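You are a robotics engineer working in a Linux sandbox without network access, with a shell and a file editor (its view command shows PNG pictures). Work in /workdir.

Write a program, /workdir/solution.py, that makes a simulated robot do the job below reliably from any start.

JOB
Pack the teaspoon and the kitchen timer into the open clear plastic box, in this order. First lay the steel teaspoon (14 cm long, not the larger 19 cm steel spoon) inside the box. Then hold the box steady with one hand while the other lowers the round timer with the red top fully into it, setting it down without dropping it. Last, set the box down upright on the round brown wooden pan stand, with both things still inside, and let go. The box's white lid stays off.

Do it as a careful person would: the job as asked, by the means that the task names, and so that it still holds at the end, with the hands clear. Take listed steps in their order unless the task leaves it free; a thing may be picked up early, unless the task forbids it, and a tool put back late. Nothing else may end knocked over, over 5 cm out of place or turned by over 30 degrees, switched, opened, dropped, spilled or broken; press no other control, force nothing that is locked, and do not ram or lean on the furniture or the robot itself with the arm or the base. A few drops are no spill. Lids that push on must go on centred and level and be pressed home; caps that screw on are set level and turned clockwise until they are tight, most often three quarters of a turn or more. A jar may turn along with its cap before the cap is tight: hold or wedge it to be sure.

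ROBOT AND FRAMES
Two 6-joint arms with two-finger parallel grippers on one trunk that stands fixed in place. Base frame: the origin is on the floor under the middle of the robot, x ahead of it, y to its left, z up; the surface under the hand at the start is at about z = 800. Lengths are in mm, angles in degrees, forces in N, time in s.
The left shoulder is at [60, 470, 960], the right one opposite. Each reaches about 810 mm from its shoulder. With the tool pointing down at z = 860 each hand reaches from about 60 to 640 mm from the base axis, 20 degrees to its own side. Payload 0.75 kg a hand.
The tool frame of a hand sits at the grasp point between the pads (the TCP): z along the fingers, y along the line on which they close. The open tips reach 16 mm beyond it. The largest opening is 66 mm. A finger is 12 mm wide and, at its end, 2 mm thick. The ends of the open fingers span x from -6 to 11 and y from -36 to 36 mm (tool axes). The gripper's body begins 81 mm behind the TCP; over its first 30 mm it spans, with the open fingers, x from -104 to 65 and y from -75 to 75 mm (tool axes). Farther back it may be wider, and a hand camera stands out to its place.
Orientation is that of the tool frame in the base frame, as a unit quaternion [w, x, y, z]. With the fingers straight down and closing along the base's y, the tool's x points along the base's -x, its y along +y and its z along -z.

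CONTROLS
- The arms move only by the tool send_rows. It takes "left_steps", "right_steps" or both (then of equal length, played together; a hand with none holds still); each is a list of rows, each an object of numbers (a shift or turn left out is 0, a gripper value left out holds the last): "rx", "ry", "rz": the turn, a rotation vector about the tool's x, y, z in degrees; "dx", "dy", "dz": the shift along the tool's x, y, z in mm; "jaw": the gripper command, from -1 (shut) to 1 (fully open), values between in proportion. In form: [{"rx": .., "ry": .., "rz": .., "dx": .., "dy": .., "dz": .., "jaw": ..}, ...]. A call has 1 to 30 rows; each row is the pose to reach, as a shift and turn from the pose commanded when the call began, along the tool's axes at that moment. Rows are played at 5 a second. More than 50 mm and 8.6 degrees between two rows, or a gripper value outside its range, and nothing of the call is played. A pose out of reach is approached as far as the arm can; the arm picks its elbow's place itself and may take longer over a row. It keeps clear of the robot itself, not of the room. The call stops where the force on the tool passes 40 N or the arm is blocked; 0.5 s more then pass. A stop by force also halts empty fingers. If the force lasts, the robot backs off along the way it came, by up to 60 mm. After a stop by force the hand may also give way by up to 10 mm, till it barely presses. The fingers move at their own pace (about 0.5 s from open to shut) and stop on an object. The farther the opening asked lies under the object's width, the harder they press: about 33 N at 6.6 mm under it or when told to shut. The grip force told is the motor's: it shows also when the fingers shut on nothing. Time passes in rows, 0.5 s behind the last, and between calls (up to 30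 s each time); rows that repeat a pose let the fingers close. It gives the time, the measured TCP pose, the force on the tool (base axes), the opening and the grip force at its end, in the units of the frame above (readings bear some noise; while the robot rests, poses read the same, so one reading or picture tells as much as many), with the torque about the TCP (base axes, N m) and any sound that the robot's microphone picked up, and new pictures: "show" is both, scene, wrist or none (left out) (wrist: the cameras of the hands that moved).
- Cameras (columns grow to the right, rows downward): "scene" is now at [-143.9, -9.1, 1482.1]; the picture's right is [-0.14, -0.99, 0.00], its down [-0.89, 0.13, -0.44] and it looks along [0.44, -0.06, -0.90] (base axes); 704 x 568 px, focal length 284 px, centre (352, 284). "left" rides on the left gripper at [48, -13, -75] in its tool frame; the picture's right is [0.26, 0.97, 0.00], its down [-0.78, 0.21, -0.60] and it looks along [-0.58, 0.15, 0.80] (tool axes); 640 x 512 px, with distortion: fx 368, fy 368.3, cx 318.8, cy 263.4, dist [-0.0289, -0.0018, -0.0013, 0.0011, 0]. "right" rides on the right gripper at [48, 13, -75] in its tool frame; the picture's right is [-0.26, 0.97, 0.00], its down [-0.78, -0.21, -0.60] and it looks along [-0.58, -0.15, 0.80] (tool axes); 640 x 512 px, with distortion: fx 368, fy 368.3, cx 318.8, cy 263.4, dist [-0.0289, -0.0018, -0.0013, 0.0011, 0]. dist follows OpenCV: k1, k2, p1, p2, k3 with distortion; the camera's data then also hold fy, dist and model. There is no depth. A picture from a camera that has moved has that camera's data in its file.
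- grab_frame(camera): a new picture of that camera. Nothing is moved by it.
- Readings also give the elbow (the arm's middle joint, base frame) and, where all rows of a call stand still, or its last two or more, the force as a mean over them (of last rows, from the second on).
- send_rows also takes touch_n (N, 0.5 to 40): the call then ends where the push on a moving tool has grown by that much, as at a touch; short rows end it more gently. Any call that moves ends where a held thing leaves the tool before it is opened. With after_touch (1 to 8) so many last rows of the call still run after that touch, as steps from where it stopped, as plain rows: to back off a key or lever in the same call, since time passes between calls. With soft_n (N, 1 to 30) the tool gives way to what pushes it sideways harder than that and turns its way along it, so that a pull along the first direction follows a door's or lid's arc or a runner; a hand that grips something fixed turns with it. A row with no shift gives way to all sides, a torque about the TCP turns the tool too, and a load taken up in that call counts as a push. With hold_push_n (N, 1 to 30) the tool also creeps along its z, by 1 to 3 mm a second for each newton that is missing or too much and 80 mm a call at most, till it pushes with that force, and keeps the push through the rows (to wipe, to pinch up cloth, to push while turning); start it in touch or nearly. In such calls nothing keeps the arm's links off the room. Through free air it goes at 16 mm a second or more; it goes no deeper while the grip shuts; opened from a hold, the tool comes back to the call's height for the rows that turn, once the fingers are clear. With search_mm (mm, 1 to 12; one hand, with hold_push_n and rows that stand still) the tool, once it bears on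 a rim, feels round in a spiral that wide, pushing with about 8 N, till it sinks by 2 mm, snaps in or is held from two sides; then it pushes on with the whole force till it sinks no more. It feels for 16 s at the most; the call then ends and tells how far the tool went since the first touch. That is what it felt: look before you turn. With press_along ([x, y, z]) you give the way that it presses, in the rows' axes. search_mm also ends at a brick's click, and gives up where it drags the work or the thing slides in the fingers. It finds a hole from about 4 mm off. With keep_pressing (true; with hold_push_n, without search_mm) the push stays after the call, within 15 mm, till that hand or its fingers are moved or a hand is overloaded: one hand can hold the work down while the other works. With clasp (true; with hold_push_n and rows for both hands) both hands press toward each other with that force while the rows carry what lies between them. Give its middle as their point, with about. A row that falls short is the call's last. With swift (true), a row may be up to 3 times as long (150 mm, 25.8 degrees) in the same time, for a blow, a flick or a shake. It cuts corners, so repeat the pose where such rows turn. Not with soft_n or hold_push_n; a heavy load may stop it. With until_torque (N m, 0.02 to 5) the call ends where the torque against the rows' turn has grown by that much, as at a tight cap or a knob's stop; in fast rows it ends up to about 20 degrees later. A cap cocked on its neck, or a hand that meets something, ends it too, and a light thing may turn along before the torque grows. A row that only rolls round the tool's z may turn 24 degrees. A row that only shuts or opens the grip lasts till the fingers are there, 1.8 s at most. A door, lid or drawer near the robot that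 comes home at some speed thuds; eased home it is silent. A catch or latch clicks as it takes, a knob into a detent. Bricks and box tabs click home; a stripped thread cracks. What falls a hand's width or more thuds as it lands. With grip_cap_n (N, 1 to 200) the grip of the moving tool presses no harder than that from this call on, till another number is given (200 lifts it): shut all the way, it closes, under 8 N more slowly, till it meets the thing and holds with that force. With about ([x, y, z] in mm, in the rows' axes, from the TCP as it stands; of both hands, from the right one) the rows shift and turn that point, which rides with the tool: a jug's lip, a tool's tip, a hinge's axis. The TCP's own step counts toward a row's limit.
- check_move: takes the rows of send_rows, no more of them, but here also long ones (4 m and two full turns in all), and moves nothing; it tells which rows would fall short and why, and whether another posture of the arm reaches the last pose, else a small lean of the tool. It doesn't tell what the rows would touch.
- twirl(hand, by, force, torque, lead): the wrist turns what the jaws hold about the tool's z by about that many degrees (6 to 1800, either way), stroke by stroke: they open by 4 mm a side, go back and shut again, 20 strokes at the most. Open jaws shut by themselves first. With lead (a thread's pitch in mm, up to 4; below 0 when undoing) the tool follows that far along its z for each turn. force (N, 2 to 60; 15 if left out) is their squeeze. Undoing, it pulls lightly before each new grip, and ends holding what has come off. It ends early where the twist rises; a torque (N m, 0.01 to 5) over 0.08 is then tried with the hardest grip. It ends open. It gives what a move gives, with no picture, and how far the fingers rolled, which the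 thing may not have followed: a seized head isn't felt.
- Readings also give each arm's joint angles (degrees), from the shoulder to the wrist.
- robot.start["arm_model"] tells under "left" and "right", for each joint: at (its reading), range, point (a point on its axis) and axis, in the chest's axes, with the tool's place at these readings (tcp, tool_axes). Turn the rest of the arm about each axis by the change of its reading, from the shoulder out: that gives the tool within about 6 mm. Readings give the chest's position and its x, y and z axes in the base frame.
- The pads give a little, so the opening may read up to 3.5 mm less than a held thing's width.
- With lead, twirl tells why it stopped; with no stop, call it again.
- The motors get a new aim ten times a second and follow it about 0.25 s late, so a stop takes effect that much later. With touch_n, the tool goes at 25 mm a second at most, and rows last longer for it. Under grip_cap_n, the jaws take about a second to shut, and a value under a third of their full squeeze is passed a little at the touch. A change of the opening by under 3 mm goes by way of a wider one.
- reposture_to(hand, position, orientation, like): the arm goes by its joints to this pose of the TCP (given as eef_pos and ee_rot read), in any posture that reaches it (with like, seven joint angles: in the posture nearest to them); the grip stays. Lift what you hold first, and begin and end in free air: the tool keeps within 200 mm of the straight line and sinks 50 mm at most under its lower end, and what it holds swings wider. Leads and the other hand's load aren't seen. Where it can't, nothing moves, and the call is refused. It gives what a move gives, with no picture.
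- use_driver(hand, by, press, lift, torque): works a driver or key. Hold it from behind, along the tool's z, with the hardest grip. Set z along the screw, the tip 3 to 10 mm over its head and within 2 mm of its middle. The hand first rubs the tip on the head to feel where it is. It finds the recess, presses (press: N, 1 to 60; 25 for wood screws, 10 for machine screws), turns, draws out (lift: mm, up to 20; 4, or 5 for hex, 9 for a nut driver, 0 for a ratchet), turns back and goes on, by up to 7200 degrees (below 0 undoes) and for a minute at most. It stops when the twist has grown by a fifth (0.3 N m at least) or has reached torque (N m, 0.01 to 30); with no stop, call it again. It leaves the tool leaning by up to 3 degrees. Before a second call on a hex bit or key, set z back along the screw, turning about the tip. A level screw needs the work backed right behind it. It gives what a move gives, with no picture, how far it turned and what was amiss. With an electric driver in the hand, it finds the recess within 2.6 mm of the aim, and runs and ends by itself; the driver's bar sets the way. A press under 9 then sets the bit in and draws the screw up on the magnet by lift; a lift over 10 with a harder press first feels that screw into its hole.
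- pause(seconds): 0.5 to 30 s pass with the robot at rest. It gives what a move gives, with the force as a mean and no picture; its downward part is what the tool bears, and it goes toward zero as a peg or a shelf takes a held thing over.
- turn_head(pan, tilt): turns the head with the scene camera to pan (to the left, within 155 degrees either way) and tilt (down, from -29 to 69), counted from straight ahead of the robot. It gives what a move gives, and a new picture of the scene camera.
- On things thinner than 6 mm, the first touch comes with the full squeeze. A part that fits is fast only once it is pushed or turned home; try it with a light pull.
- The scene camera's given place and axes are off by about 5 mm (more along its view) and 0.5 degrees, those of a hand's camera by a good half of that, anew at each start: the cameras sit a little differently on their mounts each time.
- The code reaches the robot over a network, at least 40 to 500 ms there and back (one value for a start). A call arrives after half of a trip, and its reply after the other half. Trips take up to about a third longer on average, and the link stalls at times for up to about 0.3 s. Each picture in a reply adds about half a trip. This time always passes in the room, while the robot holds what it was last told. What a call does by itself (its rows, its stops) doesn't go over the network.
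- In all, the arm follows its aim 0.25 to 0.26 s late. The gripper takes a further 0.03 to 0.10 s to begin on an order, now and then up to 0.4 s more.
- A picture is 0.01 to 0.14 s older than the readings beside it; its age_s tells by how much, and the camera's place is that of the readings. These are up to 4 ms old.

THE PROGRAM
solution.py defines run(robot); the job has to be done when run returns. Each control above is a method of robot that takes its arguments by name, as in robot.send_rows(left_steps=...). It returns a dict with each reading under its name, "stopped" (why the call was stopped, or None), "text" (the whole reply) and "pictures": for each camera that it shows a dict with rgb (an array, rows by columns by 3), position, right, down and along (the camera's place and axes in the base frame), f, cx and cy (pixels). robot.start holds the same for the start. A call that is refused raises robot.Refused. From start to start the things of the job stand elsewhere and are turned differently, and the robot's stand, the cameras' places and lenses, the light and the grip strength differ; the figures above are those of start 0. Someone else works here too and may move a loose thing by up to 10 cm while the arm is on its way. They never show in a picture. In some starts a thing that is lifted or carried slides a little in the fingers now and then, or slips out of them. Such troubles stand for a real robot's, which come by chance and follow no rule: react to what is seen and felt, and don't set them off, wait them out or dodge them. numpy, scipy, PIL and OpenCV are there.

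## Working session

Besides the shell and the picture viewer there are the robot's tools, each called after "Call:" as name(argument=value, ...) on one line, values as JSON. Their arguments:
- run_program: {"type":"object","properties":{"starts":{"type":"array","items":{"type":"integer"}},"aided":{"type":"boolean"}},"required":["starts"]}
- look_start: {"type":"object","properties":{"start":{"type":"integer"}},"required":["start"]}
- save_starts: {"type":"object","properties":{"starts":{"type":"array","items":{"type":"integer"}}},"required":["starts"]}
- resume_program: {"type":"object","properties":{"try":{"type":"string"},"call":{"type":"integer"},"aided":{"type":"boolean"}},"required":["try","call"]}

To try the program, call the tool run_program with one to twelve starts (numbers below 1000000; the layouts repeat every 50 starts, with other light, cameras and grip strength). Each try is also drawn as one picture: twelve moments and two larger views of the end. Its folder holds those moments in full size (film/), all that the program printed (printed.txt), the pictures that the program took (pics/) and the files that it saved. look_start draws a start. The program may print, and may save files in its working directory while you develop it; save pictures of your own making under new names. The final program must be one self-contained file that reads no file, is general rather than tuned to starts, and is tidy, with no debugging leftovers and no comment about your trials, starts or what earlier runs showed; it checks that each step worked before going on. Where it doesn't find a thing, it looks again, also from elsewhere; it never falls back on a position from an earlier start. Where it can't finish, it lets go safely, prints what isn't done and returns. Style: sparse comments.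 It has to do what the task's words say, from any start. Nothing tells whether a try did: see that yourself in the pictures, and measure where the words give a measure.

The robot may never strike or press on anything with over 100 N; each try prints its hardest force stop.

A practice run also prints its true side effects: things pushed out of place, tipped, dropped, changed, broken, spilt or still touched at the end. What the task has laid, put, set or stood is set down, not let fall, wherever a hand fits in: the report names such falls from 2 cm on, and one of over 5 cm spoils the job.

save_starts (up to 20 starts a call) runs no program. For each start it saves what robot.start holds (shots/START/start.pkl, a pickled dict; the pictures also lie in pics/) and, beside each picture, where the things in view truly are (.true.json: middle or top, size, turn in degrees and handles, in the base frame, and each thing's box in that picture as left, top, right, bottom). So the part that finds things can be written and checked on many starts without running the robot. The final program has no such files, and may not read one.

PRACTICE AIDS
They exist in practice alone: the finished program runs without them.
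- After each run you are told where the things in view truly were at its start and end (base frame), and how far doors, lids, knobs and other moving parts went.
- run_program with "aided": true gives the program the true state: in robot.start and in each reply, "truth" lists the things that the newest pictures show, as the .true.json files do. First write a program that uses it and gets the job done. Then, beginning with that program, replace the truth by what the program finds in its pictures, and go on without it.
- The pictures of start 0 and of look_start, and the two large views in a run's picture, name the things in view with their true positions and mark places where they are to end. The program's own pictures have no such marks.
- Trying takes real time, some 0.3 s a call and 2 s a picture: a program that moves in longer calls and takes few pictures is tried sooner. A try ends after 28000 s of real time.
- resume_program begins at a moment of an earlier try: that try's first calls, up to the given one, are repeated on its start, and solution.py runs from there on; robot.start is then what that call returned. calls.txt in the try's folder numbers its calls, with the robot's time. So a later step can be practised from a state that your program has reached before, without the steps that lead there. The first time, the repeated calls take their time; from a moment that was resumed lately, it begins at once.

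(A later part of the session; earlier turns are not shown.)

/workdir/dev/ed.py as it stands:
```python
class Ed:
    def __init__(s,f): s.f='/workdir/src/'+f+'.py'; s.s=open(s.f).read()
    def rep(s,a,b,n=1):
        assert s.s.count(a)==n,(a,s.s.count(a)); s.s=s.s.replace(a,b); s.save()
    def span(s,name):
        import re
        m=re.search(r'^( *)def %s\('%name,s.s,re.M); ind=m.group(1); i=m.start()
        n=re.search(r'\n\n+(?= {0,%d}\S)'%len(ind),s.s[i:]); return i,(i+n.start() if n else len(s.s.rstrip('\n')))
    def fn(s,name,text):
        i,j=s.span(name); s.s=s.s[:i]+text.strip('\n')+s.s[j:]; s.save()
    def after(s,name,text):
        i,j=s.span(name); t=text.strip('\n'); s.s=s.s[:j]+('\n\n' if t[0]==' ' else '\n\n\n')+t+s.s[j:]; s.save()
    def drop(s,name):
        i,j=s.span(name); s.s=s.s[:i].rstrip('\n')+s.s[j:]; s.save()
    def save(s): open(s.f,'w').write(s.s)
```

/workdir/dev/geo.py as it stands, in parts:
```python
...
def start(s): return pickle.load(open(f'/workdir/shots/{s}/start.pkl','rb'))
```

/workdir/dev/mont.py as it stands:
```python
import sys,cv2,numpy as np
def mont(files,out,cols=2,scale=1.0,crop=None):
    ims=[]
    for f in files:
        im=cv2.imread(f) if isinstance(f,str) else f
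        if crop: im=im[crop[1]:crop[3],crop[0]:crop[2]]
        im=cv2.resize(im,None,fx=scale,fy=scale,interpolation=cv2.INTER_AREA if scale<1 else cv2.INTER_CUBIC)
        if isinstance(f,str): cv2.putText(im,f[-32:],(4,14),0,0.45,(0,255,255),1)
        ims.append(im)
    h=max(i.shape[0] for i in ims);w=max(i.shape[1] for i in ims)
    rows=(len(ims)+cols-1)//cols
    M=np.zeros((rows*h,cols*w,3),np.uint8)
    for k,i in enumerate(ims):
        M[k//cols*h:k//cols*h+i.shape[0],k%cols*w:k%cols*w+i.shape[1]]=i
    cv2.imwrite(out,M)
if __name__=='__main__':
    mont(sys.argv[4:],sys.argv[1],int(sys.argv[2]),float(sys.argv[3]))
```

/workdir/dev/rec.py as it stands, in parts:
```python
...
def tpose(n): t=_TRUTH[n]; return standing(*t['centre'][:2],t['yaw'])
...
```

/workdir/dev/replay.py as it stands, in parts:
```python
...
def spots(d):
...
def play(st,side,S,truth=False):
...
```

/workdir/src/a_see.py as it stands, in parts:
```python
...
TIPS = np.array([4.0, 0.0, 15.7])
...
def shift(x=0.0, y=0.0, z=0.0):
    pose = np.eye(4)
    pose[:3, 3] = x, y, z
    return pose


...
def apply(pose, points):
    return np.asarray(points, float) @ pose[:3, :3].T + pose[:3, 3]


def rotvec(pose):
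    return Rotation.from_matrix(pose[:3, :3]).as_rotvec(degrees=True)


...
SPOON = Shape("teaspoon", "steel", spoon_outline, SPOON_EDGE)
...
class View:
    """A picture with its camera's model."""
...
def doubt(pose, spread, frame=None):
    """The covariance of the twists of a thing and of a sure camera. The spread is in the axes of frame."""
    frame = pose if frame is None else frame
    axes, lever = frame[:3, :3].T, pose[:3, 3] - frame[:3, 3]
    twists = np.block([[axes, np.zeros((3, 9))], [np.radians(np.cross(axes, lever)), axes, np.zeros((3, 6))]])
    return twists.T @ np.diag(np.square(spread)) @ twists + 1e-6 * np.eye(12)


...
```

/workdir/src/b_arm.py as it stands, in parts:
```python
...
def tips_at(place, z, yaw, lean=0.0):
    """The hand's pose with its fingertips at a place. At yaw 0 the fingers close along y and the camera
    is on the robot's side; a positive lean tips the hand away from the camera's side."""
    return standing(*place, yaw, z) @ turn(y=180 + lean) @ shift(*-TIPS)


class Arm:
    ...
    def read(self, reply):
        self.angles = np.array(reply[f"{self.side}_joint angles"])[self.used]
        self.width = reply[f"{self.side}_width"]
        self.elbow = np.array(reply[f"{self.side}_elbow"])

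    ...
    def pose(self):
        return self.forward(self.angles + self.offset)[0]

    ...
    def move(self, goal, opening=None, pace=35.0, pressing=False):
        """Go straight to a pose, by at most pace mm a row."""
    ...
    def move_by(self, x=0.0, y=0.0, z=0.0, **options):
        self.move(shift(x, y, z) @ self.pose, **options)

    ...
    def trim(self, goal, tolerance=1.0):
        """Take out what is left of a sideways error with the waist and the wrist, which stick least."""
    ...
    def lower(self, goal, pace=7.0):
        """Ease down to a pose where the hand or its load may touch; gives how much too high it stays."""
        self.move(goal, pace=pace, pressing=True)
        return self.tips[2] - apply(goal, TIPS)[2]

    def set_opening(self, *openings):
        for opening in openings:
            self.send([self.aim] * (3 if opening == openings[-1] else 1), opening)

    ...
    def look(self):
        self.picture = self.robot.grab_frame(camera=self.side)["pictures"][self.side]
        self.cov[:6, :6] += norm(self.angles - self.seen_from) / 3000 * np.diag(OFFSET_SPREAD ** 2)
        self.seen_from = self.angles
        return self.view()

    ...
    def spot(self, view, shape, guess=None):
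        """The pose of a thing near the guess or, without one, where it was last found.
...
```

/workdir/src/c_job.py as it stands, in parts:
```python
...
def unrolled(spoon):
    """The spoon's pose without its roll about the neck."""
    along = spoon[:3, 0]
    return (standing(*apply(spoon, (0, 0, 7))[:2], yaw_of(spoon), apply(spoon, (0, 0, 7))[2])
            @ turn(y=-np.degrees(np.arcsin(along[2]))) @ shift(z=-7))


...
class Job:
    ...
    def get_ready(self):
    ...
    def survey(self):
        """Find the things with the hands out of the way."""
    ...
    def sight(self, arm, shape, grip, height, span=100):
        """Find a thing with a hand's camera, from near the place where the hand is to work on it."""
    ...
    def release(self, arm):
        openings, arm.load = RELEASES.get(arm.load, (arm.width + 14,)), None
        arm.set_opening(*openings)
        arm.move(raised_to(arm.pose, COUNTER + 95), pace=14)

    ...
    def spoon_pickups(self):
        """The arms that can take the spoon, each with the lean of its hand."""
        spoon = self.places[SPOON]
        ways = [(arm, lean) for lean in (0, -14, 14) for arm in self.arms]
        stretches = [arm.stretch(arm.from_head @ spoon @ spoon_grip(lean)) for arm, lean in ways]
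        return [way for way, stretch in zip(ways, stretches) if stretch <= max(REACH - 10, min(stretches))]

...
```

```bash
cd /workdir; cat > dev/sp.py <<'E'
import pickle,sys,numpy as np
from scipy.spatial.transform import Rotation as R
for d in sys.argv[1:]:
    try: st,L=pickle.load(open(d+'/log.pkl','rb'))
    except Exception: continue
    for s in ('left','right'):
        idx=[i for i,(n,k,r) in enumerate(L) if s+'_steps' in k]
        for a,i in enumerate(idx):
            r=L[i][2]
            if a and r[s+'_eef_pos'][2]<836 and r[s+'_grip_force']>15 and L[idx[a-1]][2][s+'_grip_force']<15 and r[s+'_width']<20:
                b=a-1
                while L[idx[b]][2][s+'_width']<24 and b>0 and L[idx[b]][2][s+'_eef_pos'][2]<r[s+'_eef_pos'][2]+4: b-=1
                if L[idx[b]][2][s+'_eef_pos'][2]>=r[s+'_eef_pos'][2]+4: b+=1
                r0=L[idx[b]][2]; r2=L[idx[a+1]][2]
                T=lambda r:{t['name']:t for t in r.get('truth') or []}.get('teaspoon')
                if not T(r): continue
                q=r[s+'_ee_rot']; M=R.from_quat(np.r_[q[1:],q[0]]).as_matrix()
                dh=M.T@(np.array(r[s+'_eef_pos'])-r0[s+'_eef_pos']); ds=M.T@(np.array(T(r)['centre'])-T(r0)['centre'])
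                print(d[5:],s[0],'#%d n%d'%(i+1,a-b),'w0 %.0f hand dy %.1f spoon dy %.1f'%(r0[s+'_width'],dh[1],ds[1]),'yaw %.0f'%((T(r)['yaw']-T(r0)['yaw']+180)%360-180),'tilt %d>%d>%d'%(T(r0)['tilt'],T(r)['tilt'],T(r2)['tilt']),'w %.1f %.1f'%(r[s+'_width'],r2[s+'_width']),'g%d'%r[s+'_grip_force'])
E
python3 dev/sp.py runs/01[1-7]_* | cut -c1-120
```

```text
013_start0 r #17 n1 w0 32 hand dy -0.9 spoon dy -2.0 yaw -1 tilt 0>1>0 w 4.8 4.8 g33
013_start1 l #15 n1 w0 31 hand dy -1.3 spoon dy -1.0 yaw -1 tilt 0>3>3 w 4.6 4.6 g24
013_start2 l #40 n1 w0 32 hand dy -0.8 spoon dy 1.0 yaw 0 tilt 0>5>5 w 4.8 4.8 g26
013_start3 l #17 n1 w0 32 hand dy 0.7 spoon dy 1.3 yaw 2 tilt 0>17>17 w 4.5 4.5 g22
013_start5 l #39 n1 w0 32 hand dy -2.6 spoon dy -3.0 yaw -2 tilt 0>13>13 w 4.6 4.5 g24
013_start6 l #16 n1 w0 32 hand dy -0.3 spoon dy 0.0 yaw 0 tilt 0>1>1 w 4.9 4.9 g21
014_start10 l #15 n1 w0 32 hand dy -0.7 spoon dy 0.0 yaw -1 tilt 0>1>2 w 4.8 4.8 g33
014_start11 l #26 n1 w0 32 hand dy -1.2 spoon dy -1.0 yaw -1 tilt 0>7>7 w 4.3 4.3 g32
014_start12 l #15 n1 w0 33 hand dy 1.2 spoon dy 1.0 yaw 1 tilt 0>5>4 w 4.8 4.5 g33
014_start7 l #47 n1 w0 32 hand dy 0.8 spoon dy 1.0 yaw 1 tilt 0>4>4 w 4.6 4.6 g29
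014_start8 l #42 n1 w0 32 hand dy 1.1 spoon dy 2.0 yaw 1 tilt 0>8>8 w 4.7 4.7 g33
014_start9 l #18 n1 w0 32 hand dy -4.6 spoon dy -2.0 yaw -1 tilt 0>6>6 w 5.0 5.0 g26
015_start13 l #18 n1 w0 32 hand dy -0.8 spoon dy -1.0 yaw 0 tilt 0>2>3 w 4.7 4.7 g30
015_start14 l #19 n1 w0 32 hand dy 0.4 spoon dy 0.0 yaw 0 tilt 0>0>0 w 4.8 4.8 g33
015_start15 l #19 n1 w0 32 hand dy 0.1 spoon dy 1.0 yaw 0 tilt 0>6>6 w 4.8 4.8 g28
015_start16 l #26 n1 w0 32 hand dy 2.1 spoon dy 2.2 yaw 1 tilt 0>15>15 w 4.6 4.6 g33
015_start17 r #19 n1 w0 32 hand dy -0.2 spoon dy -0.8 yaw 1 tilt 0>7>7 w 4.6 4.6 g29
015_start19 l #43 n1 w0 32 hand dy 0.8 spoon dy 0.0 yaw 0 tilt 0>2>2 w 4.8 4.8 g24
015_start8 l #47 n1 w0 32 hand dy -0.3 spoon dy 4.8 yaw 4 tilt 0>85>85 w 1.6 1.6 g32
016_start18 l #46 n1 w0 32 hand dy -6.3 spoon dy -5.6 yaw -3 tilt 0>13>13 w 4.6 4.4 g33
016_start20 l #18 n1 w0 32 hand dy -1.6 spoon dy -1.0 yaw 0 tilt 0>8>8 w 4.7 4.7 g22
016_start21 l #20 n1 w0 32 hand dy -1.8 spoon dy -2.8 yaw -1 tilt 0>10>10 w 4.6 4.6 g23
016_start22 r #20 n1 w0 32 hand dy 0.0 spoon dy 0.0 yaw 0 tilt 0>2>2 w 4.9 4.9 g22
016_start23 r #21 n1 w0 32 hand dy 0.4 spoon dy 1.0 yaw 3 tilt 0>88>87 w 1.6 1.6 g33
016_start24 l #19 n1 w0 32 hand dy 1.0 spoon dy 4.1 yaw 0 tilt 0>5>5 w 5.0 5.0 g23
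016_start25 l #17 n1 w0 32 hand dy -1.2 spoon dy -0.9 yaw -2 tilt 0>5>5 w 4.6 4.6 g31
016_start35 l #19 n1 w0 32 hand dy 0.9 spoon dy 2.0 yaw 1 tilt 0>8>8 w 4.5 4.5 g21
016_start35 l #63 n1 w0 32 hand dy 0.1 spoon dy 1.0 yaw 1 tilt 0>3>3 w 5.1 5.1 g20
017_start26 r #20 n4 w0 32 hand dy -7.2 spoon dy -7.1 yaw -4 tilt 0>15>15 w 4.4 4.4 g21
017_start27 r #22 n4 w0 32 hand dy 0.5 spoon dy 1.3 yaw 1 tilt 0>5>5 w 4.5 4.5 g29
017_start28 l #21 n4 w0 32 hand dy -1.8 spoon dy -2.2 yaw -1 tilt 0>7>8 w 4.4 4.4 g33
017_start29 r #25 n4 w0 32 hand dy 2.5 spoon dy 0.0 yaw -1 tilt 0>5>4 w 4.4 4.5 g32
017_start30 l #32 n4 w0 32 hand dy 0.1 spoon dy 1.0 yaw -1 tilt 13>2>2 w 4.7 4.7 g26
017_start31 l #22 n4 w0 32 hand dy -1.8 spoon dy -1.4 yaw -1 tilt 0>4>4 w 4.4 4.4 g33
017_start32 r #21 n4 w0 32 hand dy -6.5 spoon dy -4.3 yaw -7 tilt 0>96>96 w 1.4 1.4 g23
017_start33 l #21 n4 w0 32 hand dy 7.5 spoon dy 5.4 yaw 6 tilt 0>41>42 w 3.2 3.2 g29
017_start33 l #53 n4 w0 32 hand dy 2.6 spoon dy 2.2 yaw 10 tilt 18>45>95 w 2.9 0.3 g28
017_start33 l #81 n4 w0 32 hand dy -1.5 spoon dy -0.8 yaw 2 tilt 18>11>11 w 4.5 4.5 g29
017_start34 l #57 n4 w0 32 hand dy 0.9 spoon dy 1.4 yaw 1 tilt 0>9>9 w 4.3 4.3 g33
017_start36 r #22 n4 w0 32 hand dy -1.9 spoon dy -1.0 yaw -1 tilt 0>4>3 w 4.8 4.8 g28
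```

```bash
cd /workdir; for r in 017_start26 017_start32 017_start33 016_start18 014_start9 016_start23 015_start8 017_start27 016_start22 015_start14; do echo "## $r"; awk '/== take_spoon/{f=1} /== lay_spoon/{f=0} f' runs/$r/log.txt | grep -v TRUTH | tail -7 | cut -c1-150; done
```

```text
## 017_start26
  #14 r move to [248.  81. 823.] err [ 0.2 -2.7 -0.5] 
  v007 #15 teaspoon m0.93 s0.54 f0.54 d [-2.9 -3.8  0.   0.2  1.  -1.7] cam [-4.  -0.6  3.7  0.1  1.2 -2.3]
  #15 trim err [-0.  -0.2]
  #16 r move to [245.  78. 803.] err [-1.  -0.9  0. ] P
  #16 trim err [-1.  -0.9]
  #21 r move to [251.  76. 825.] err [-1.9 -0.4 -3.1] 
  v008 #22 teaspoon m0.76 s0.35 f0.31 d [ 6.4  2.3  0.   7.8 -0.5 -3.5]
## 017_start32
  #14 r move to [344. -15. 822.] err [-1.2 -1.8  0.3] 
  v007 #15 teaspoon m0.99 s0.54 f0.51 d [-13.9   0.2  -0.    0.5   1.    0.3] cam [-5.2  0.6  5.8  0.5  2.7 -1.3]
  #16 trim err [-0.3 -1.7]
  #17 r move to [330. -14. 802.] err [-0.9  0.9  0.1] P
  #17 trim err [-0.9  0.9]
  #22 r move to [336. -17. 824.] err [-1.1  0.6 -5.4] 
  v008 #23 teaspoon m0.21 s0.35 f0.03 d [-6.   6.1  0.7 -0.5  0.6  0. ]
## 017_start33
  #75 l move to [447.  94. 822.] err [-0.6 -0.2 -0.3] 
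  v023 #76 teaspoon m0.55 s0.55 f0.42 d [-1.3 -2.   0.7 -0.9  0.9  0.5] cam [ 0.2 -1.2 -0.2 -0.3 -0.1  0.5]
  #76 trim err [1.  0.5]
  #77 l move to [445.  92. 803.] err [0.4 0.7 2.1] P
  #77 trim err [0.4 0.7]
  #82 l move to [444.  93. 823.] err [-0.5  0.5 -3. ] 
  v024 #83 teaspoon m0.98 s0.35 f0.35 d [-0.2  1.  -0.9  5.7 -2.7  3. ]
## 016_start18
  #40 l move to [491. 102. 873.] err [-1.6 -1.3  0.9] 
  #41 l move to [491. 102. 821.] err [-2.5  0.8 -1.9] 
  v007 #42 teaspoon m0.95 s0.54 f0.54 d [-7.8 -8.3 -0.  -0.8  0.9 -2.3] cam [-0.9 -0.1  0.4 -0.9  1.1 -1.9]
  #44 trim err [0.3 0.6]
  #45 l move to [484.  93. 801.] err [ 0.9 -1.   2.5] P
  #47 l move to [481.  88. 826.] err [ 1.3 -1.2 -2.7] 
  v008 #48 teaspoon m0.43 s0.54 f0.25 d [-3.3 -2.2 -2.9  0.8  7.5  0.3]
## 014_start9
  #12 l move to [432.  46. 821.] err [-1.8  3.  -1.9] 
  v003 #13 teaspoon m0.76 s0.55 f0.53 d [ 2.8 -1.   0.  -0.   0.  -1. ] cam [ 2.   0.1 -0.5  0.  -0.7 -0.8]
  #15 trim err [-0.1  1.2]
  #16 l move to [435.  45. 801.] err [ 4.  -2.4  3.6] P
  #17 l move to [435.  45. 801.] err [ 3.5 -1.9  3. ] P
  #19 l move to [433.  42. 825.] err [ 2.1 -0.9 -2.2] 
  v004 #20 teaspoon m0.70 s0.54 f0.50 d [-1.5 -0.7 -0.  -0.9 -2.  -0.1]
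## 016_start23
  #15 r move to [375.  -2. 822.] err [0.6 0.6 3.3] 
  v003 #16 teaspoon m0.94 s0.54 f0.36 d [ 2.6 -4.2 -0.  -0.3  0.   0.2] cam [ 0.5 -0.7  1.1 -0.7 -0.5  0.5]
  #18 trim err [-1.  -0.5]
  #19 r move to [377.  -6. 802.] err [-0.1  3.4  4.3] P
  #20 r move to [377.  -6. 802.] err [0.  2.9 2.8] P
  #22 r move to [378.  -4. 827.] err [1.8 2.6 2.4] 
  v004 #23 teaspoon m0.30 s0.54 f0.07 d [ 3.4 -0.5  2.6 -0.8 13.8 -0.6]
## 015_start8
  #41 l move to [430.  87. 823.] err [-0.9  0.1  1.7] 
  v007 #42 teaspoon m0.66 s0.56 f0.35 d [-4.3 -7.6  0.   0.   0.  -0.1] cam [-1.7 -2.4 -4.8 -1.4  1.   0. ]
  #44 trim err [ 0.2 -0.8]
  #45 l move to [425.  79. 803.] err [-0.  -2.6  4. ] P
  #46 l move to [425.  79. 803.] err [-0.1 -1.   2.3] P
  #48 l move to [425.  78. 826.] err [ 0.6 -0.4  0.4] 
  v008 #49 teaspoon m0.21 s0.58 f0.15 d [-5.5 -1.5 -2.1  4.5  5.3  5.4]
## 017_start27
  #14 r move to [358.  66. 822.] err [-0.4 -0.7 -0.2] 
  v007 #15 teaspoon m0.98 s0.55 f0.52 d [-5.5  9.  -0.   1.1  0.6  1.2] cam [-1.3  3.2  2.9  1.5  1.1  0. ]
  #17 trim err [-0.5  0.1]
  #18 r move to [353.  75. 802.] err [0.6 0.5 2.1] P
  #18 trim err [0.6 0.5]
  #23 r move to [353.  76. 826.] err [ 0.8  1.1 -1.7] 
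  v008 #24 teaspoon m0.81 s0.37 f0.33 d [-1.2 -1.2  0.2  0.   0.  -0.4]
## 016_start22
  #13 r move to [271.  47. 873.] err [-0.4  0.6  0.6] 
  #14 r move to [271.  47. 821.] err [-0.8  0.6  0.7] 
  v003 #15 teaspoon m0.97 s0.55 f0.55 d [-4.6  5.5 -0.   1.5  1.4  1.6] cam [-0.7 -0.1 -0.4  0.4  0.6  1.6]
  #18 trim err [-0.2  1. ]
  #19 r move to [267.  53. 801.] err [1.6 2.8 1.5] P
  #21 r move to [269.  56. 824.] err [ 0.6  1.4 -2.3] 
  v004 #22 teaspoon m0.44 s0.55 f0.33 d [-0.8 -0.8  0.3  0.4  0.5 -0.5]
## 015_start14
  #14 l move to [398. 152. 875.] err [0.1 0.1 0.2] 
  #15 l move to [398. 152. 823.] err [-1.   1.1 -0.1] 
  v003 #16 teaspoon m0.98 s0.55 f0.52 d [-5.3  8.5  0.   0.  -0.  -1.8] cam [ 0.   2.   2.3  1.6  0.8 -1.4]
  #17 trim err [ 0.5 -0.3]
  #18 l move to [393. 161. 803.] err [-0.7  0.7  0.4] P
  #20 l move to [392. 160. 825.] err [-0.3  0.9 -2.3] 
  v004 #21 teaspoon m0.62 s0.54 f0.49 d [-0.1 -0.1  0.3  0.3  0.1 -0.1]
```

```bash
cd /workdir; cat dev/replay.py; ls dev; cat dev/an3.py | head -50
```

```text
import sys,pickle,glob,os
src=''.join(open('/workdir/src/%s.py'%f).read() for f in ('a_see','b_arm','c_job'))
src=src.replace('/ (0.9 * window) ** 2','/ (SIG * window) ** 2').replace('result = locate(view, shape, guess @ lie, 40, 0 if shape is TIMER else 12, prior)','result = locate(view, shape, guess @ lie, 24, 0 if shape is TIMER else 8, prior)').replace('            gain = cov @ link.T @ inv(prior)\n','            gain = cov @ link.T @ inv(prior); LAST[:]=[result.match,result.twists[6:]@inv(prior[6:,6:])@result.twists[6:]]\n')
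exec(src); LAST=[]
np.set_printoptions(suppress=True,precision=1,linewidth=200)
SH={s.name:s for s in (BOX,SPOON,TIMER)}; TN={'box':'food box','teaspoon':'teaspoon','timer':'kitchen timer'}
for s in LIES: LIES[s]=LIES[s][:1]
class Rb: pass
def spots(d):
    st,L=pickle.load(open(d+'/log.pkl','rb')); F=pickle.load(open(d+'/fits.pkl','rb')); out={'left':[],'right':[]}; T={}
    txt=open(d+'/log.txt').read(); done=set()
    for nv,c,name,vp,clear,guess,r in F:
        n,k,rep=L[c-1]; side=k.get('camera')
        if side not in out or abs(r[4][6:]).max()<.01 or (c,name) in done: continue
        done.add((c,name))
        if r[1]<.5: continue
        last=[x[2] for x in L[:c] if 'left_eef_pos' in x[2]][-1]; t=[t for x in L[:c] for t in x[2].get('truth') or [] if t['name']==TN[name]][-1]
        out[side].append((nv,SH[name],rep['pictures'][side],last,vp,np.unpackbits(clear).reshape(512,640),guess,t,last[side+'_eef_pos'][2]>(908 if name=='teaspoon' else 922)))
    return st,out
def play(st,side,S,truth=False):
    r=Rb(); r.start=st; a=Arm(r,side); res=[]
    for i,(nv,sh,pic,last,vp,clear,guess,t,first) in enumerate(S*(2 if truth else 1)):
        a.read(last)
        if i==0: a.mount=inv(a.pose)@vp
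        a.picture=pic; a.cov[:6,:6]+=norm(a.angles-a.seen_from)/3000*np.diag(OFFSET_SPREAD**2); a.seen_from=a.angles
        v=a.view(); v.clear=clear
        try: p=a.spot(v,sh,standing(*xy(guess),yaw_of(guess)) if first else None)
        except Setback: res.append(None); continue
        if truth:
            f=6+6*list(a.found).index(sh); idx=[f,f+1]+([f+5] if sh is not TIMER else []); H=np.eye(24)[idx]
            z=np.r_[np.array(t['centre'][:2])-xy(a.found[sh]),wrap(t['yaw']-yaw_of(a.found[sh]),180)][:len(idx)]
            K=a.cov@H.T@inv(H@a.cov@H.T+np.eye(len(idx))); ch=(K@z).reshape(-1,6); a.cov=a.cov-K@H@a.cov; a.offset=a.offset+ch[0]
            a.found={o:nudged(q,c) for (o,q),c in zip(a.found.items(),ch[1:])}
        res.append((a.pose,*LAST,a.offset))
    return res[-len(S):]
def one(d):
    global SIG
    st,out=spots(d); R=[]
    for side,S in out.items():
        if not S: continue
        SIG=.5; ref=play(st,side,S,True)
        for SIG in SIGS:
            for i,(s,a,b) in enumerate(zip(S,play(st,side,S),ref)):
                if a is None or b is None: R.append((SIG,d,side,i,s[1].name,s[-1],np.nan,np.nan,0,0,None)); continue
                R.append((SIG,d,side,i,s[1].name,s[-1],(apply(a[0],TIPS)-apply(b[0],TIPS))[2],norm(rotvec(a[0]@inv(b[0]))[:2]),a[1],a[2],b[3]))
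    return R
SIGS=[.9,.5,.3]
if __name__=='__main__':
    from multiprocessing import Pool
    R=sum(Pool(2).map(one,sorted(glob.glob('runs/01[56]_*'))),[]); pickle.dump(R,open('/tmp/R.pkl','wb'))
    for g in SIGS:
        for nm,sel in (('first',lambda r:r[3]==0),('sights',lambda r:r[3]>0 and r[5]),('box2',lambda r:not r[5] and r[4]=='box'),('spoon2',lambda r:not r[5] and r[4]=='teaspoon'),('timer2',lambda r:not r[5] and r[4]=='timer')):
            A=np.array([r[6:10] for r in R if r[0]==g and sel(r)]); bad=np.isnan(A[:,0]); A=A[~bad]
            print(g,nm,len(A),'fail',bad.sum(),'z rms %.1f max %.1f | tilt rms %.1f max %.1f | match min %.2f | maha med %.1f max %.1f'%(np.sqrt((A[:,0]**2).mean()),abs(A[:,0]).max(),np.sqrt((A[:,1]**2).mean()),A[:,1].max(),A[:,2].min(),np.median(A[:,3]),A[:,3].max()))
    O=np.array([r[-1] for r in R if r[0]==.5 and r[3]==1 and r[-1] is not None]); print(O.std(0),abs(O).max(0),O.mean(0))
an3.py
build.sh
calbox.py
calfing.py
caltimer.py
clear.py
clear2.py
clear3.py
e1.py
e2.py
e3.py
e4.py
e5.py
e6.py
e7.py
ed.py
geo.py
kin.py
lag.py
layouts.py
mont.py
plot.py
rec.py
replay.py
slide.py
sp.py
texam.py
tplan.py
tr.py
tscene.py
tspoon.py
twrist.py
xlib.py
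import sys,pickle,types; sys.path[:0]=['dev']
exec(open('src/a_see.py').read()+open('src/b_arm.py').read())
np.set_printoptions(suppress=True,linewidth=200,formatter={'float':lambda v:'%5.1f'%v})
OUT=[]
for run in ('005_start4','005_start9','005_start30'):
    st,L=pickle.load(open(f'runs/{run}/log.pkl','rb'));D=pickle.load(open(f'runs/{run}/D.pkl','rb'))
    for h in ('left','right'):
        rb=types.SimpleNamespace(start=st);a=Arm(rb,h);E=[];J=[];X=[]
        for s,q,m,i,b,tag in D:
            if s!=h: continue
            a.angles=q;a.mount=m;rb.grab_frame=lambda camera:L[i][2]; v=a.look()
            C=np.diag([.01,.01,20,6,6,.01])**2
            r=locate(v,BOX,b,32,12,camera_cov=C)
            true=b@inv(r.pose)@nudged(v.pose,r.camera_twist)@inv(m)
            E.append(twist_to(a.pose,true));J.append(a.forward(a.angles)[1]);X.append((tag,r.match,r.seen,a.angles,a.pose))
        E=np.array(E);J=np.array(J);W=np.array([1,1,1,3,3,3.]);OUT.append((run,h,E,J,X))
        dq=np.linalg.lstsq((J*W[:,None]).reshape(-1,6),(E*W).ravel(),rcond=None)[0]
        print(run,h,'dq',dq,'rms',np.sqrt((E**2).mean(0)),'res',np.sqrt(((E-J@dq)**2).mean(0)),'minmatch %.2f'%min(x[1] for x in X))
        if run=='005_start4':
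            for e,j,x in zip(E,J,X): print('%16s %.2f %.2f'%x[:3],e,e-j@dq)
pickle.dump(OUT,open('/tmp/errs.pkl','wb'))
```

```bash
cd /workdir; python3 dev/mont.py /tmp/m.png 3 0.8 runs/017_start32/v006* runs/017_start32/v007* runs/017_start32/v008* runs/017_start33/v003* runs/017_start33/v004* runs/017_start26/v007*
```

```text
(no output)
```

View /tmp/m.png

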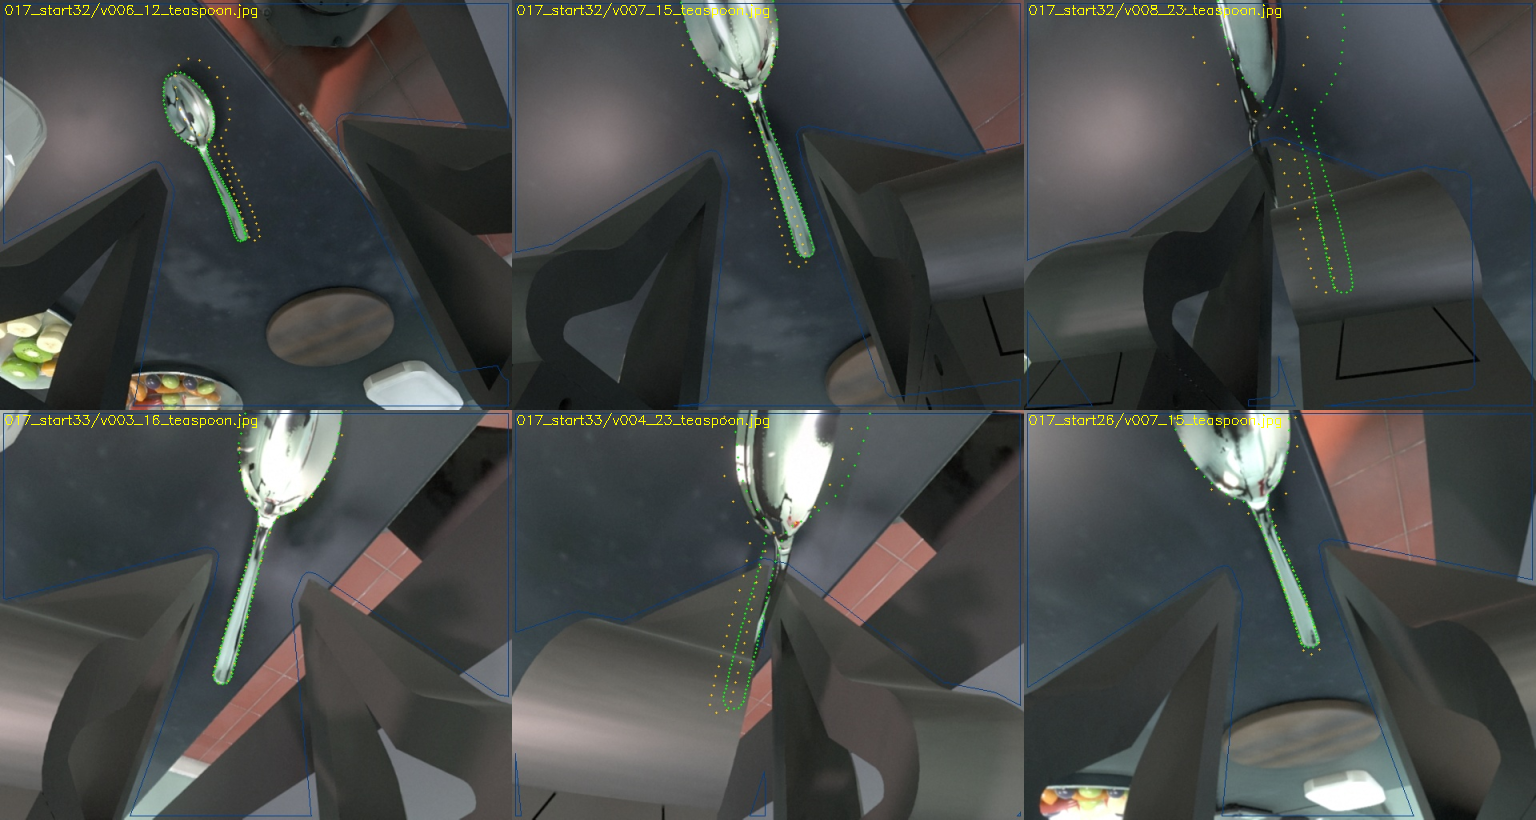

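```bash
cd /workdir; cat > dev/sp2.py <<'E'
import pickle,sys
exec(''.join(open('/workdir/src/%s.py'%f).read() for f in ('a_see','b_arm','c_job')))
np.set_printoptions(suppress=True,precision=1,linewidth=200)
for d in sys.argv[1:]:
    st,L=pickle.load(open(d+'/log.pkl','rb')); F=pickle.load(open(d+'/fits.pkl','rb'))
    for nv,c,name,vp,clear,guess,r in F:
        n,k,rep=L[c-1]; s=k.get('camera')
        if name!='teaspoon' or s=='scene' or abs(r[4][6:]).max()>.01: continue
        last=[x[2] for x in L[:c] if 'left_eef_pos' in x[2]][-1]
        if last[s+'_eef_pos'][2]>870: continue
        q=last[s+'_ee_rot']; M=Rotation.from_quat(np.r_[q[1:],q[0]]).as_matrix()
        H=vp[:3,:3]@View(rep['pictures'][s]).pose[:3,:3].T@M
        print(d[5:],s[0],'#%d'%c,'hand roll %.1f lean %.1f'%(np.degrees(np.arcsin(H[2,1])),np.degrees(np.arcsin(H[2,0]))),'w',last[s+'_width'],'match %.2f'%r[1],np.array(last[s+'_joint angles'])[[1,3]])
E
python3 dev/sp2.py runs/01[5-7]_* | cut -c1-120
```

```text
015_start13 l #20 hand roll 0.3 lean 14.3 w 4.7 match 0.86 [41.2 72.1]
015_start14 l #21 hand roll -0.3 lean 13.9 w 4.8 match 0.62 [30.  92.4]
015_start15 l #21 hand roll -0.0 lean -0.0 w 4.8 match 0.57 [25.9 97.9]
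015_start16 l #28 hand roll 0.3 lean 0.5 w 4.6 match 0.53 [33.8 84.7]
015_start17 r #21 hand roll 7.4 lean 4.4 w 4.6 match 0.57 [46.9 60.4]
015_start19 l #45 hand roll 0.4 lean -14.1 w 4.8 match 0.71 [39.8 73.9]
015_start8 l #49 hand roll 0.0 lean -14.0 w 1.6 match 0.21 [51.4 51.5]
016_start18 l #48 hand roll 0.9 lean -8.4 w 4.4 match 0.43 [45.8 62.2]
016_start20 l #20 hand roll -0.4 lean 0.3 w 4.7 match 0.65 [33.2 84.9]
016_start21 l #22 hand roll -0.2 lean -13.8 w 4.6 match 0.59 [ 24.5 101.7]
016_start22 r #22 hand roll 3.8 lean -6.6 w 4.9 match 0.44 [45.6 62.6]
016_start23 r #23 hand roll -1.0 lean 0.8 w 1.6 match 0.30 [50.  52.5]
016_start24 l #21 hand roll 0.9 lean 0.2 w 5.0 match 0.69 [ 18.1 111.2]
016_start25 l #19 hand roll -0.7 lean -14.1 w 4.6 match 0.58 [41.6 70.5]
016_start35 l #21 hand roll -0.0 lean 0.3 w 4.5 match 0.58 [49.5 53.5]
016_start35 l #65 hand roll -0.0 lean 0.2 w 5.1 match 0.57 [25.7 98.2]
017_start26 r #22 hand roll -0.2 lean -14.1 w 4.4 match 0.76 [43.7 67. ]
017_start27 r #24 hand roll 4.3 lean -20.5 w 4.5 match 0.81 [49.  57.9]
017_start28 l #23 hand roll -0.2 lean -13.7 w 4.4 match 0.93 [28.6 94.7]
017_start29 r #27 hand roll -6.7 lean 2.3 w 4.5 match 0.94 [45.4 62.3]
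017_start30 l #34 hand roll 0.0 lean 0.5 w 4.7 match 0.63 [32.8 86.3]
017_start31 l #24 hand roll 0.2 lean -14.4 w 4.4 match 0.98 [32.7 87.6]
017_start32 r #23 hand roll -0.4 lean 0.5 w 1.4 match 0.21 [44.7 64.8]
017_start33 l #23 hand roll 0.1 lean -0.6 w 3.2 match 0.44 [ 23.4 102.6]
017_start33 l #83 hand roll 0.2 lean 1.5 w 4.5 match 0.98 [46.3 60.8]
017_start34 l #59 hand roll 0.5 lean -14.2 w 4.3 match 0.84 [44.9 64.2]
017_start36 r #24 hand roll -7.1 lean 17.9 w 4.8 match 0.77 [50.5 54. ]
```

```bash
cd /workdir; cat > dev/rp2.py <<'E'
import sys; sys.path[:0]=['dev']
from replay import *
def one2(d):
    st,out=spots(d); R=[]
    for side,S in out.items():
        if not any(s[1] is SPOON for s in S): continue
        ref=play(st,side,S,True)
        for i,(s,a,b) in enumerate(zip(S,play(st,side,S),ref)):
            if s[1] is SPOON and a and b:
                e=inv(b[0])@a[0]
                R.append('%s %s v%d %s dz %.1f roll %.1f pitch %.1f m%.2f maha %.1f'%(d[5:],side[0],s[0],'far ' if s[-1] else 'near',(apply(a[0],TIPS)-apply(b[0],TIPS))[2],*rotvec(e)[:2],a[1],a[2]))
    return R
from multiprocessing import Pool
for r in Pool(2).map(one2,sys.argv[1:]): print(' | '.join([r[0]]+[x.split(' ',2)[2] for x in r[1:]]))
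E
time python3 dev/rp2.py runs/017_* runs/016_start{18,23} runs/015_start8 | cut -c1-220
```

```text
017_start26 r v2 far  dz -1.8 roll 1.2 pitch -0.5 m0.75 maha 0.4 | v7 near dz 0.1 roll 0.6 pitch -0.2 m0.93 maha 2.8
017_start27 r v2 far  dz -1.7 roll 1.6 pitch -0.1 m0.69 maha 0.1 | v7 near dz 0.2 roll -0.3 pitch 0.1 m0.98 maha 2.0
017_start28 l v2 far  dz -0.7 roll -0.8 pitch -0.6 m0.87 maha 0.2 | v3 near dz 0.4 roll -0.1 pitch -0.1 m0.99 maha 2.2
017_start29 r v2 far  dz 11.0 roll 0.3 pitch 2.0 m0.80 maha 5.1 | v4 near dz 8.7 roll 0.8 pitch 1.5 m0.80 maha 6.0
017_start30 l v2 far  dz -1.9 roll -3.2 pitch -0.4 m0.93 maha 0.3 | v6 far  dz -0.5 roll -1.3 pitch -0.2 m0.80 maha 1.4 | v11 near dz 0.5 roll -0.5 pitch -0.3 m0.88 maha 1.2
017_start31 l v2 far  dz 0.4 roll -1.5 pitch -0.6 m0.98 maha 0.8 | v3 near dz 0.4 roll 1.1 pitch -0.4 m0.99 maha 3.8
017_start32 r v2 far  dz -4.1 roll 3.3 pitch -0.9 m0.73 maha 0.2 | v7 near dz -0.1 roll 0.7 pitch -0.1 m0.99 maha 4.3
017_start33 l v2 far  dz 0.7 roll -0.8 pitch 0.2 m0.87 maha 0.2 | v3 near dz 0.8 roll -0.6 pitch 0.4 m0.97 maha 2.5 | v9 far  dz 0.2 roll 0.2 pitch 0.0 m0.60 maha 0.2 | v14 near dz -0.3 roll 0.2 pitch 0.0 m0.69 maha 1.5
017_start34 l v10 far  dz 1.8 roll -0.6 pitch 0.5 m0.80 maha 0.6 | v15 near dz 0.3 roll -0.5 pitch 0.0 m0.82 maha 1.1
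017_start36 r v2 far  dz -0.9 roll 0.8 pitch -1.1 m0.82 maha 0.2 | v7 near dz -0.4 roll 0.8 pitch -0.8 m0.80 maha 0.7
016_start18 l v6 far  dz 0.3 roll -1.5 pitch 0.0 m0.94 maha 0.9 | v7 near dz 0.1 roll 0.2 pitch -0.0 m0.95 maha 2.1
016_start23 r v2 far  dz -0.4 roll 0.9 pitch -1.3 m0.83 maha 0.3 | v3 near dz 0.7 roll 0.4 pitch -0.8 m0.94 maha 1.3
015_start8 l v6 far  dz 1.4 roll 1.6 pitch 0.7 m0.74 maha 1.0 | v7 near dz 0.5 roll -0.1 pitch 0.4 m0.66 maha 0.9
real	0m13.811s
user	0m25.308s
sys	0m0.559s
```

```bash
cd /workdir; awk '/== take_spoon/{f=1} /== lay_spoon/{f=0} f' runs/017_start29/log.txt | cut -c1-170 | head -24; cat dev/build.sh; grep -h -m1 "places" runs/01[3-7]_*/log.txt | head -0; python3 - <<'E'
import json,glob
for s in range(0,40):
    T={t['name']:t for t in json.load(open(glob.glob('/workdir/shots/%d/pics/*scene*.true.json'%s)[0]))} if 0 else None
E
ls shots/0 shots/0/pics
```

```text
== take_spoon #10 right
  #12 r move to [362.  17. 900.] err [-0.4 -0.6 -2.6] 
  v002 #13 teaspoon m0.80 s1.00 f0.57 d [23.5 -2.1 -0.   0.1 -0.   0.7] cam [ 8.3  0.2 15.4  0.2 -5.3 -0. ]
  v003 #13 teaspoon m0.95 s1.00 f0.87 d [ 16.7   9.9   4.  -17.1   3.6  -0.9] cam [ 5.6  4.5  5.7  2.7 -2.8 -1. ]
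  #14 r move to [343.  31. 878.] err [ 0.4 -2.3 -2.9] 
  #15 r move to [343.  31. 826.] err [-0.3  0.7  2.8] 
  v004 #16 teaspoon m0.92 s0.54 f0.48 d [ 1.4 -9.2 -2.9 -3.3  0.3  0.7] cam [ 0.2 -2.7 -3.5 -1.9 -0.6  1.7]
  #18 trim err [-0.2 -1. ]
  #19 r move to [344.  23. 804.] err [0.8 5.9 6.9] P
  #20 r move to [344.  23. 804.] err [2.  2.5 3.3] P
  #21 trim err [1.6 1.2]
TRUTH #21    before | d box [385, -82, 830] y159 t0 | spoon [325, 28, 807] y-11 t0 | timer [332, -316, 817] y46 t0 0.0
TRUTH #25 r jaw 0 w 4.4 | d box [385, -82, 830] y159 t0 | spoon [325, 28, 807] y-12 t5 | timer [332, -316, 817] y46 t0 0.0
  #26 r move to [346.  21. 827.] err [ 0.9  0.9 -3.4] 
  v005 #27 teaspoon m0.94 s0.36 f0.35 d [-0.1 -0.8 -0.3  3.  -1.3 -1.2]
cd /workdir; cat src/a_see.py src/b_arm.py src/c_job.py dev/rec.py > solution.py; python3 -c "exec(open('/workdir/src/a_see.py').read()+open('/workdir/src/b_arm.py').read()+open('/workdir/src/c_job.py').read())"
shots/0:
pics
start.pkl

shots/0/pics:
000_left.json
000_left.png
000_left.true.json
000_right.json
000_right.png
000_right.true.json
000_scene.json
000_scene.png
000_scene.true.json
```

```bash
cd /workdir; cd dev; python3 - <<'E'
from ed import Ed
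Ed('b_arm').rep("doubt(guess @ lie, spread)[:6, :6]","doubt(guess @ lie, spread, guess)[:6, :6]")
E
cd ..; cat > dev/e8.py <<'E'

def _run(robot):
    job=Job(robot); job.get_ready(); job.survey()
    rng=np.random.default_rng(int(robot.start['left_eef_pos'][0]*10)+SEED)
    arm,lean=job.spoon_pickups()[0]; out=open('exp.txt','w')
    for trial in range(26):
        try:
            t=_TRUTH['teaspoon']; job.places[SPOON]=tpose('teaspoon')
            along=rng.choice([-8,5,12]); h=rng.choice([1.5,3.5,5.5])+(along-5)*.22; side=rng.choice([0,2,-2,4,-4]); style=rng.choice(['fast','step','cap'])
            grip=tips_at((along,side),h+abs(lean)/14,180,lean)
            guess=arm.from_head@job.places[SPOON]
            spoon=unrolled(job.sight(arm,SPOON,grip,100))
            arm.move(shift(z=20)@spoon@grip,32,pace=18)
            spoon=arm.spot(arm.look(),SPOON); goal=unrolled(spoon)@grip
            roll=rotvec(inv(unrolled(spoon))@spoon)[0]
            arm.set_opening(17); arm.trim(goal,1.5)
            if arm.lower(goal)>2: arm.lower(goal)
            arm.trim(goal,1.5)
            p0=apply(inv(unrolled(spoon)),arm.tips); t0=_TRUTH['teaspoon']
            if style=='fast': arm.set_opening(0)
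            elif style=='step': arm.set_opening(11,7,0)
            else: arm.read(robot.send_rows(**{arm.side+'_steps':[{'jaw':-1}]*6},grip_cap_n=12))
            p1=apply(inv(unrolled(spoon)),arm.tips); t1=_TRUTH['teaspoon']; w1=arm.width
            at=arm.pose; arm.move_by(z=15,pace=10); arm.move_by(x=-10);arm.move_by(x=10); t2=_TRUTH['teaspoon']; w2=arm.width
            arm.lower(at); arm.set_opening(13); t3=_TRUTH['teaspoon']
            robot.send_rows(**{arm.side+'_steps':[{}]},grip_cap_n=200)
            print('%s along %d roll %d side %.1f z %.1f drift %.1f tilt %d>%d>%d>%d w %.1f %.1f'%(style,along,roll,p0[1],p0[2],p1[1]-p0[1],t0['tilt'],t1['tilt'],t2['tilt'],t3['tilt'],w1,w2),file=out,flush=True)
            arm.move_by(z=30)
        except Setback as e:
            print('setback',e,_TRUTH['teaspoon']['tilt'],file=out,flush=True); job.release(arm)
E
(cat src/a_see.py src/b_arm.py src/c_job.py dev/rec.py; echo "SEED=0"; cat dev/e8.py) > solution.py
```

```text
(no output)
```

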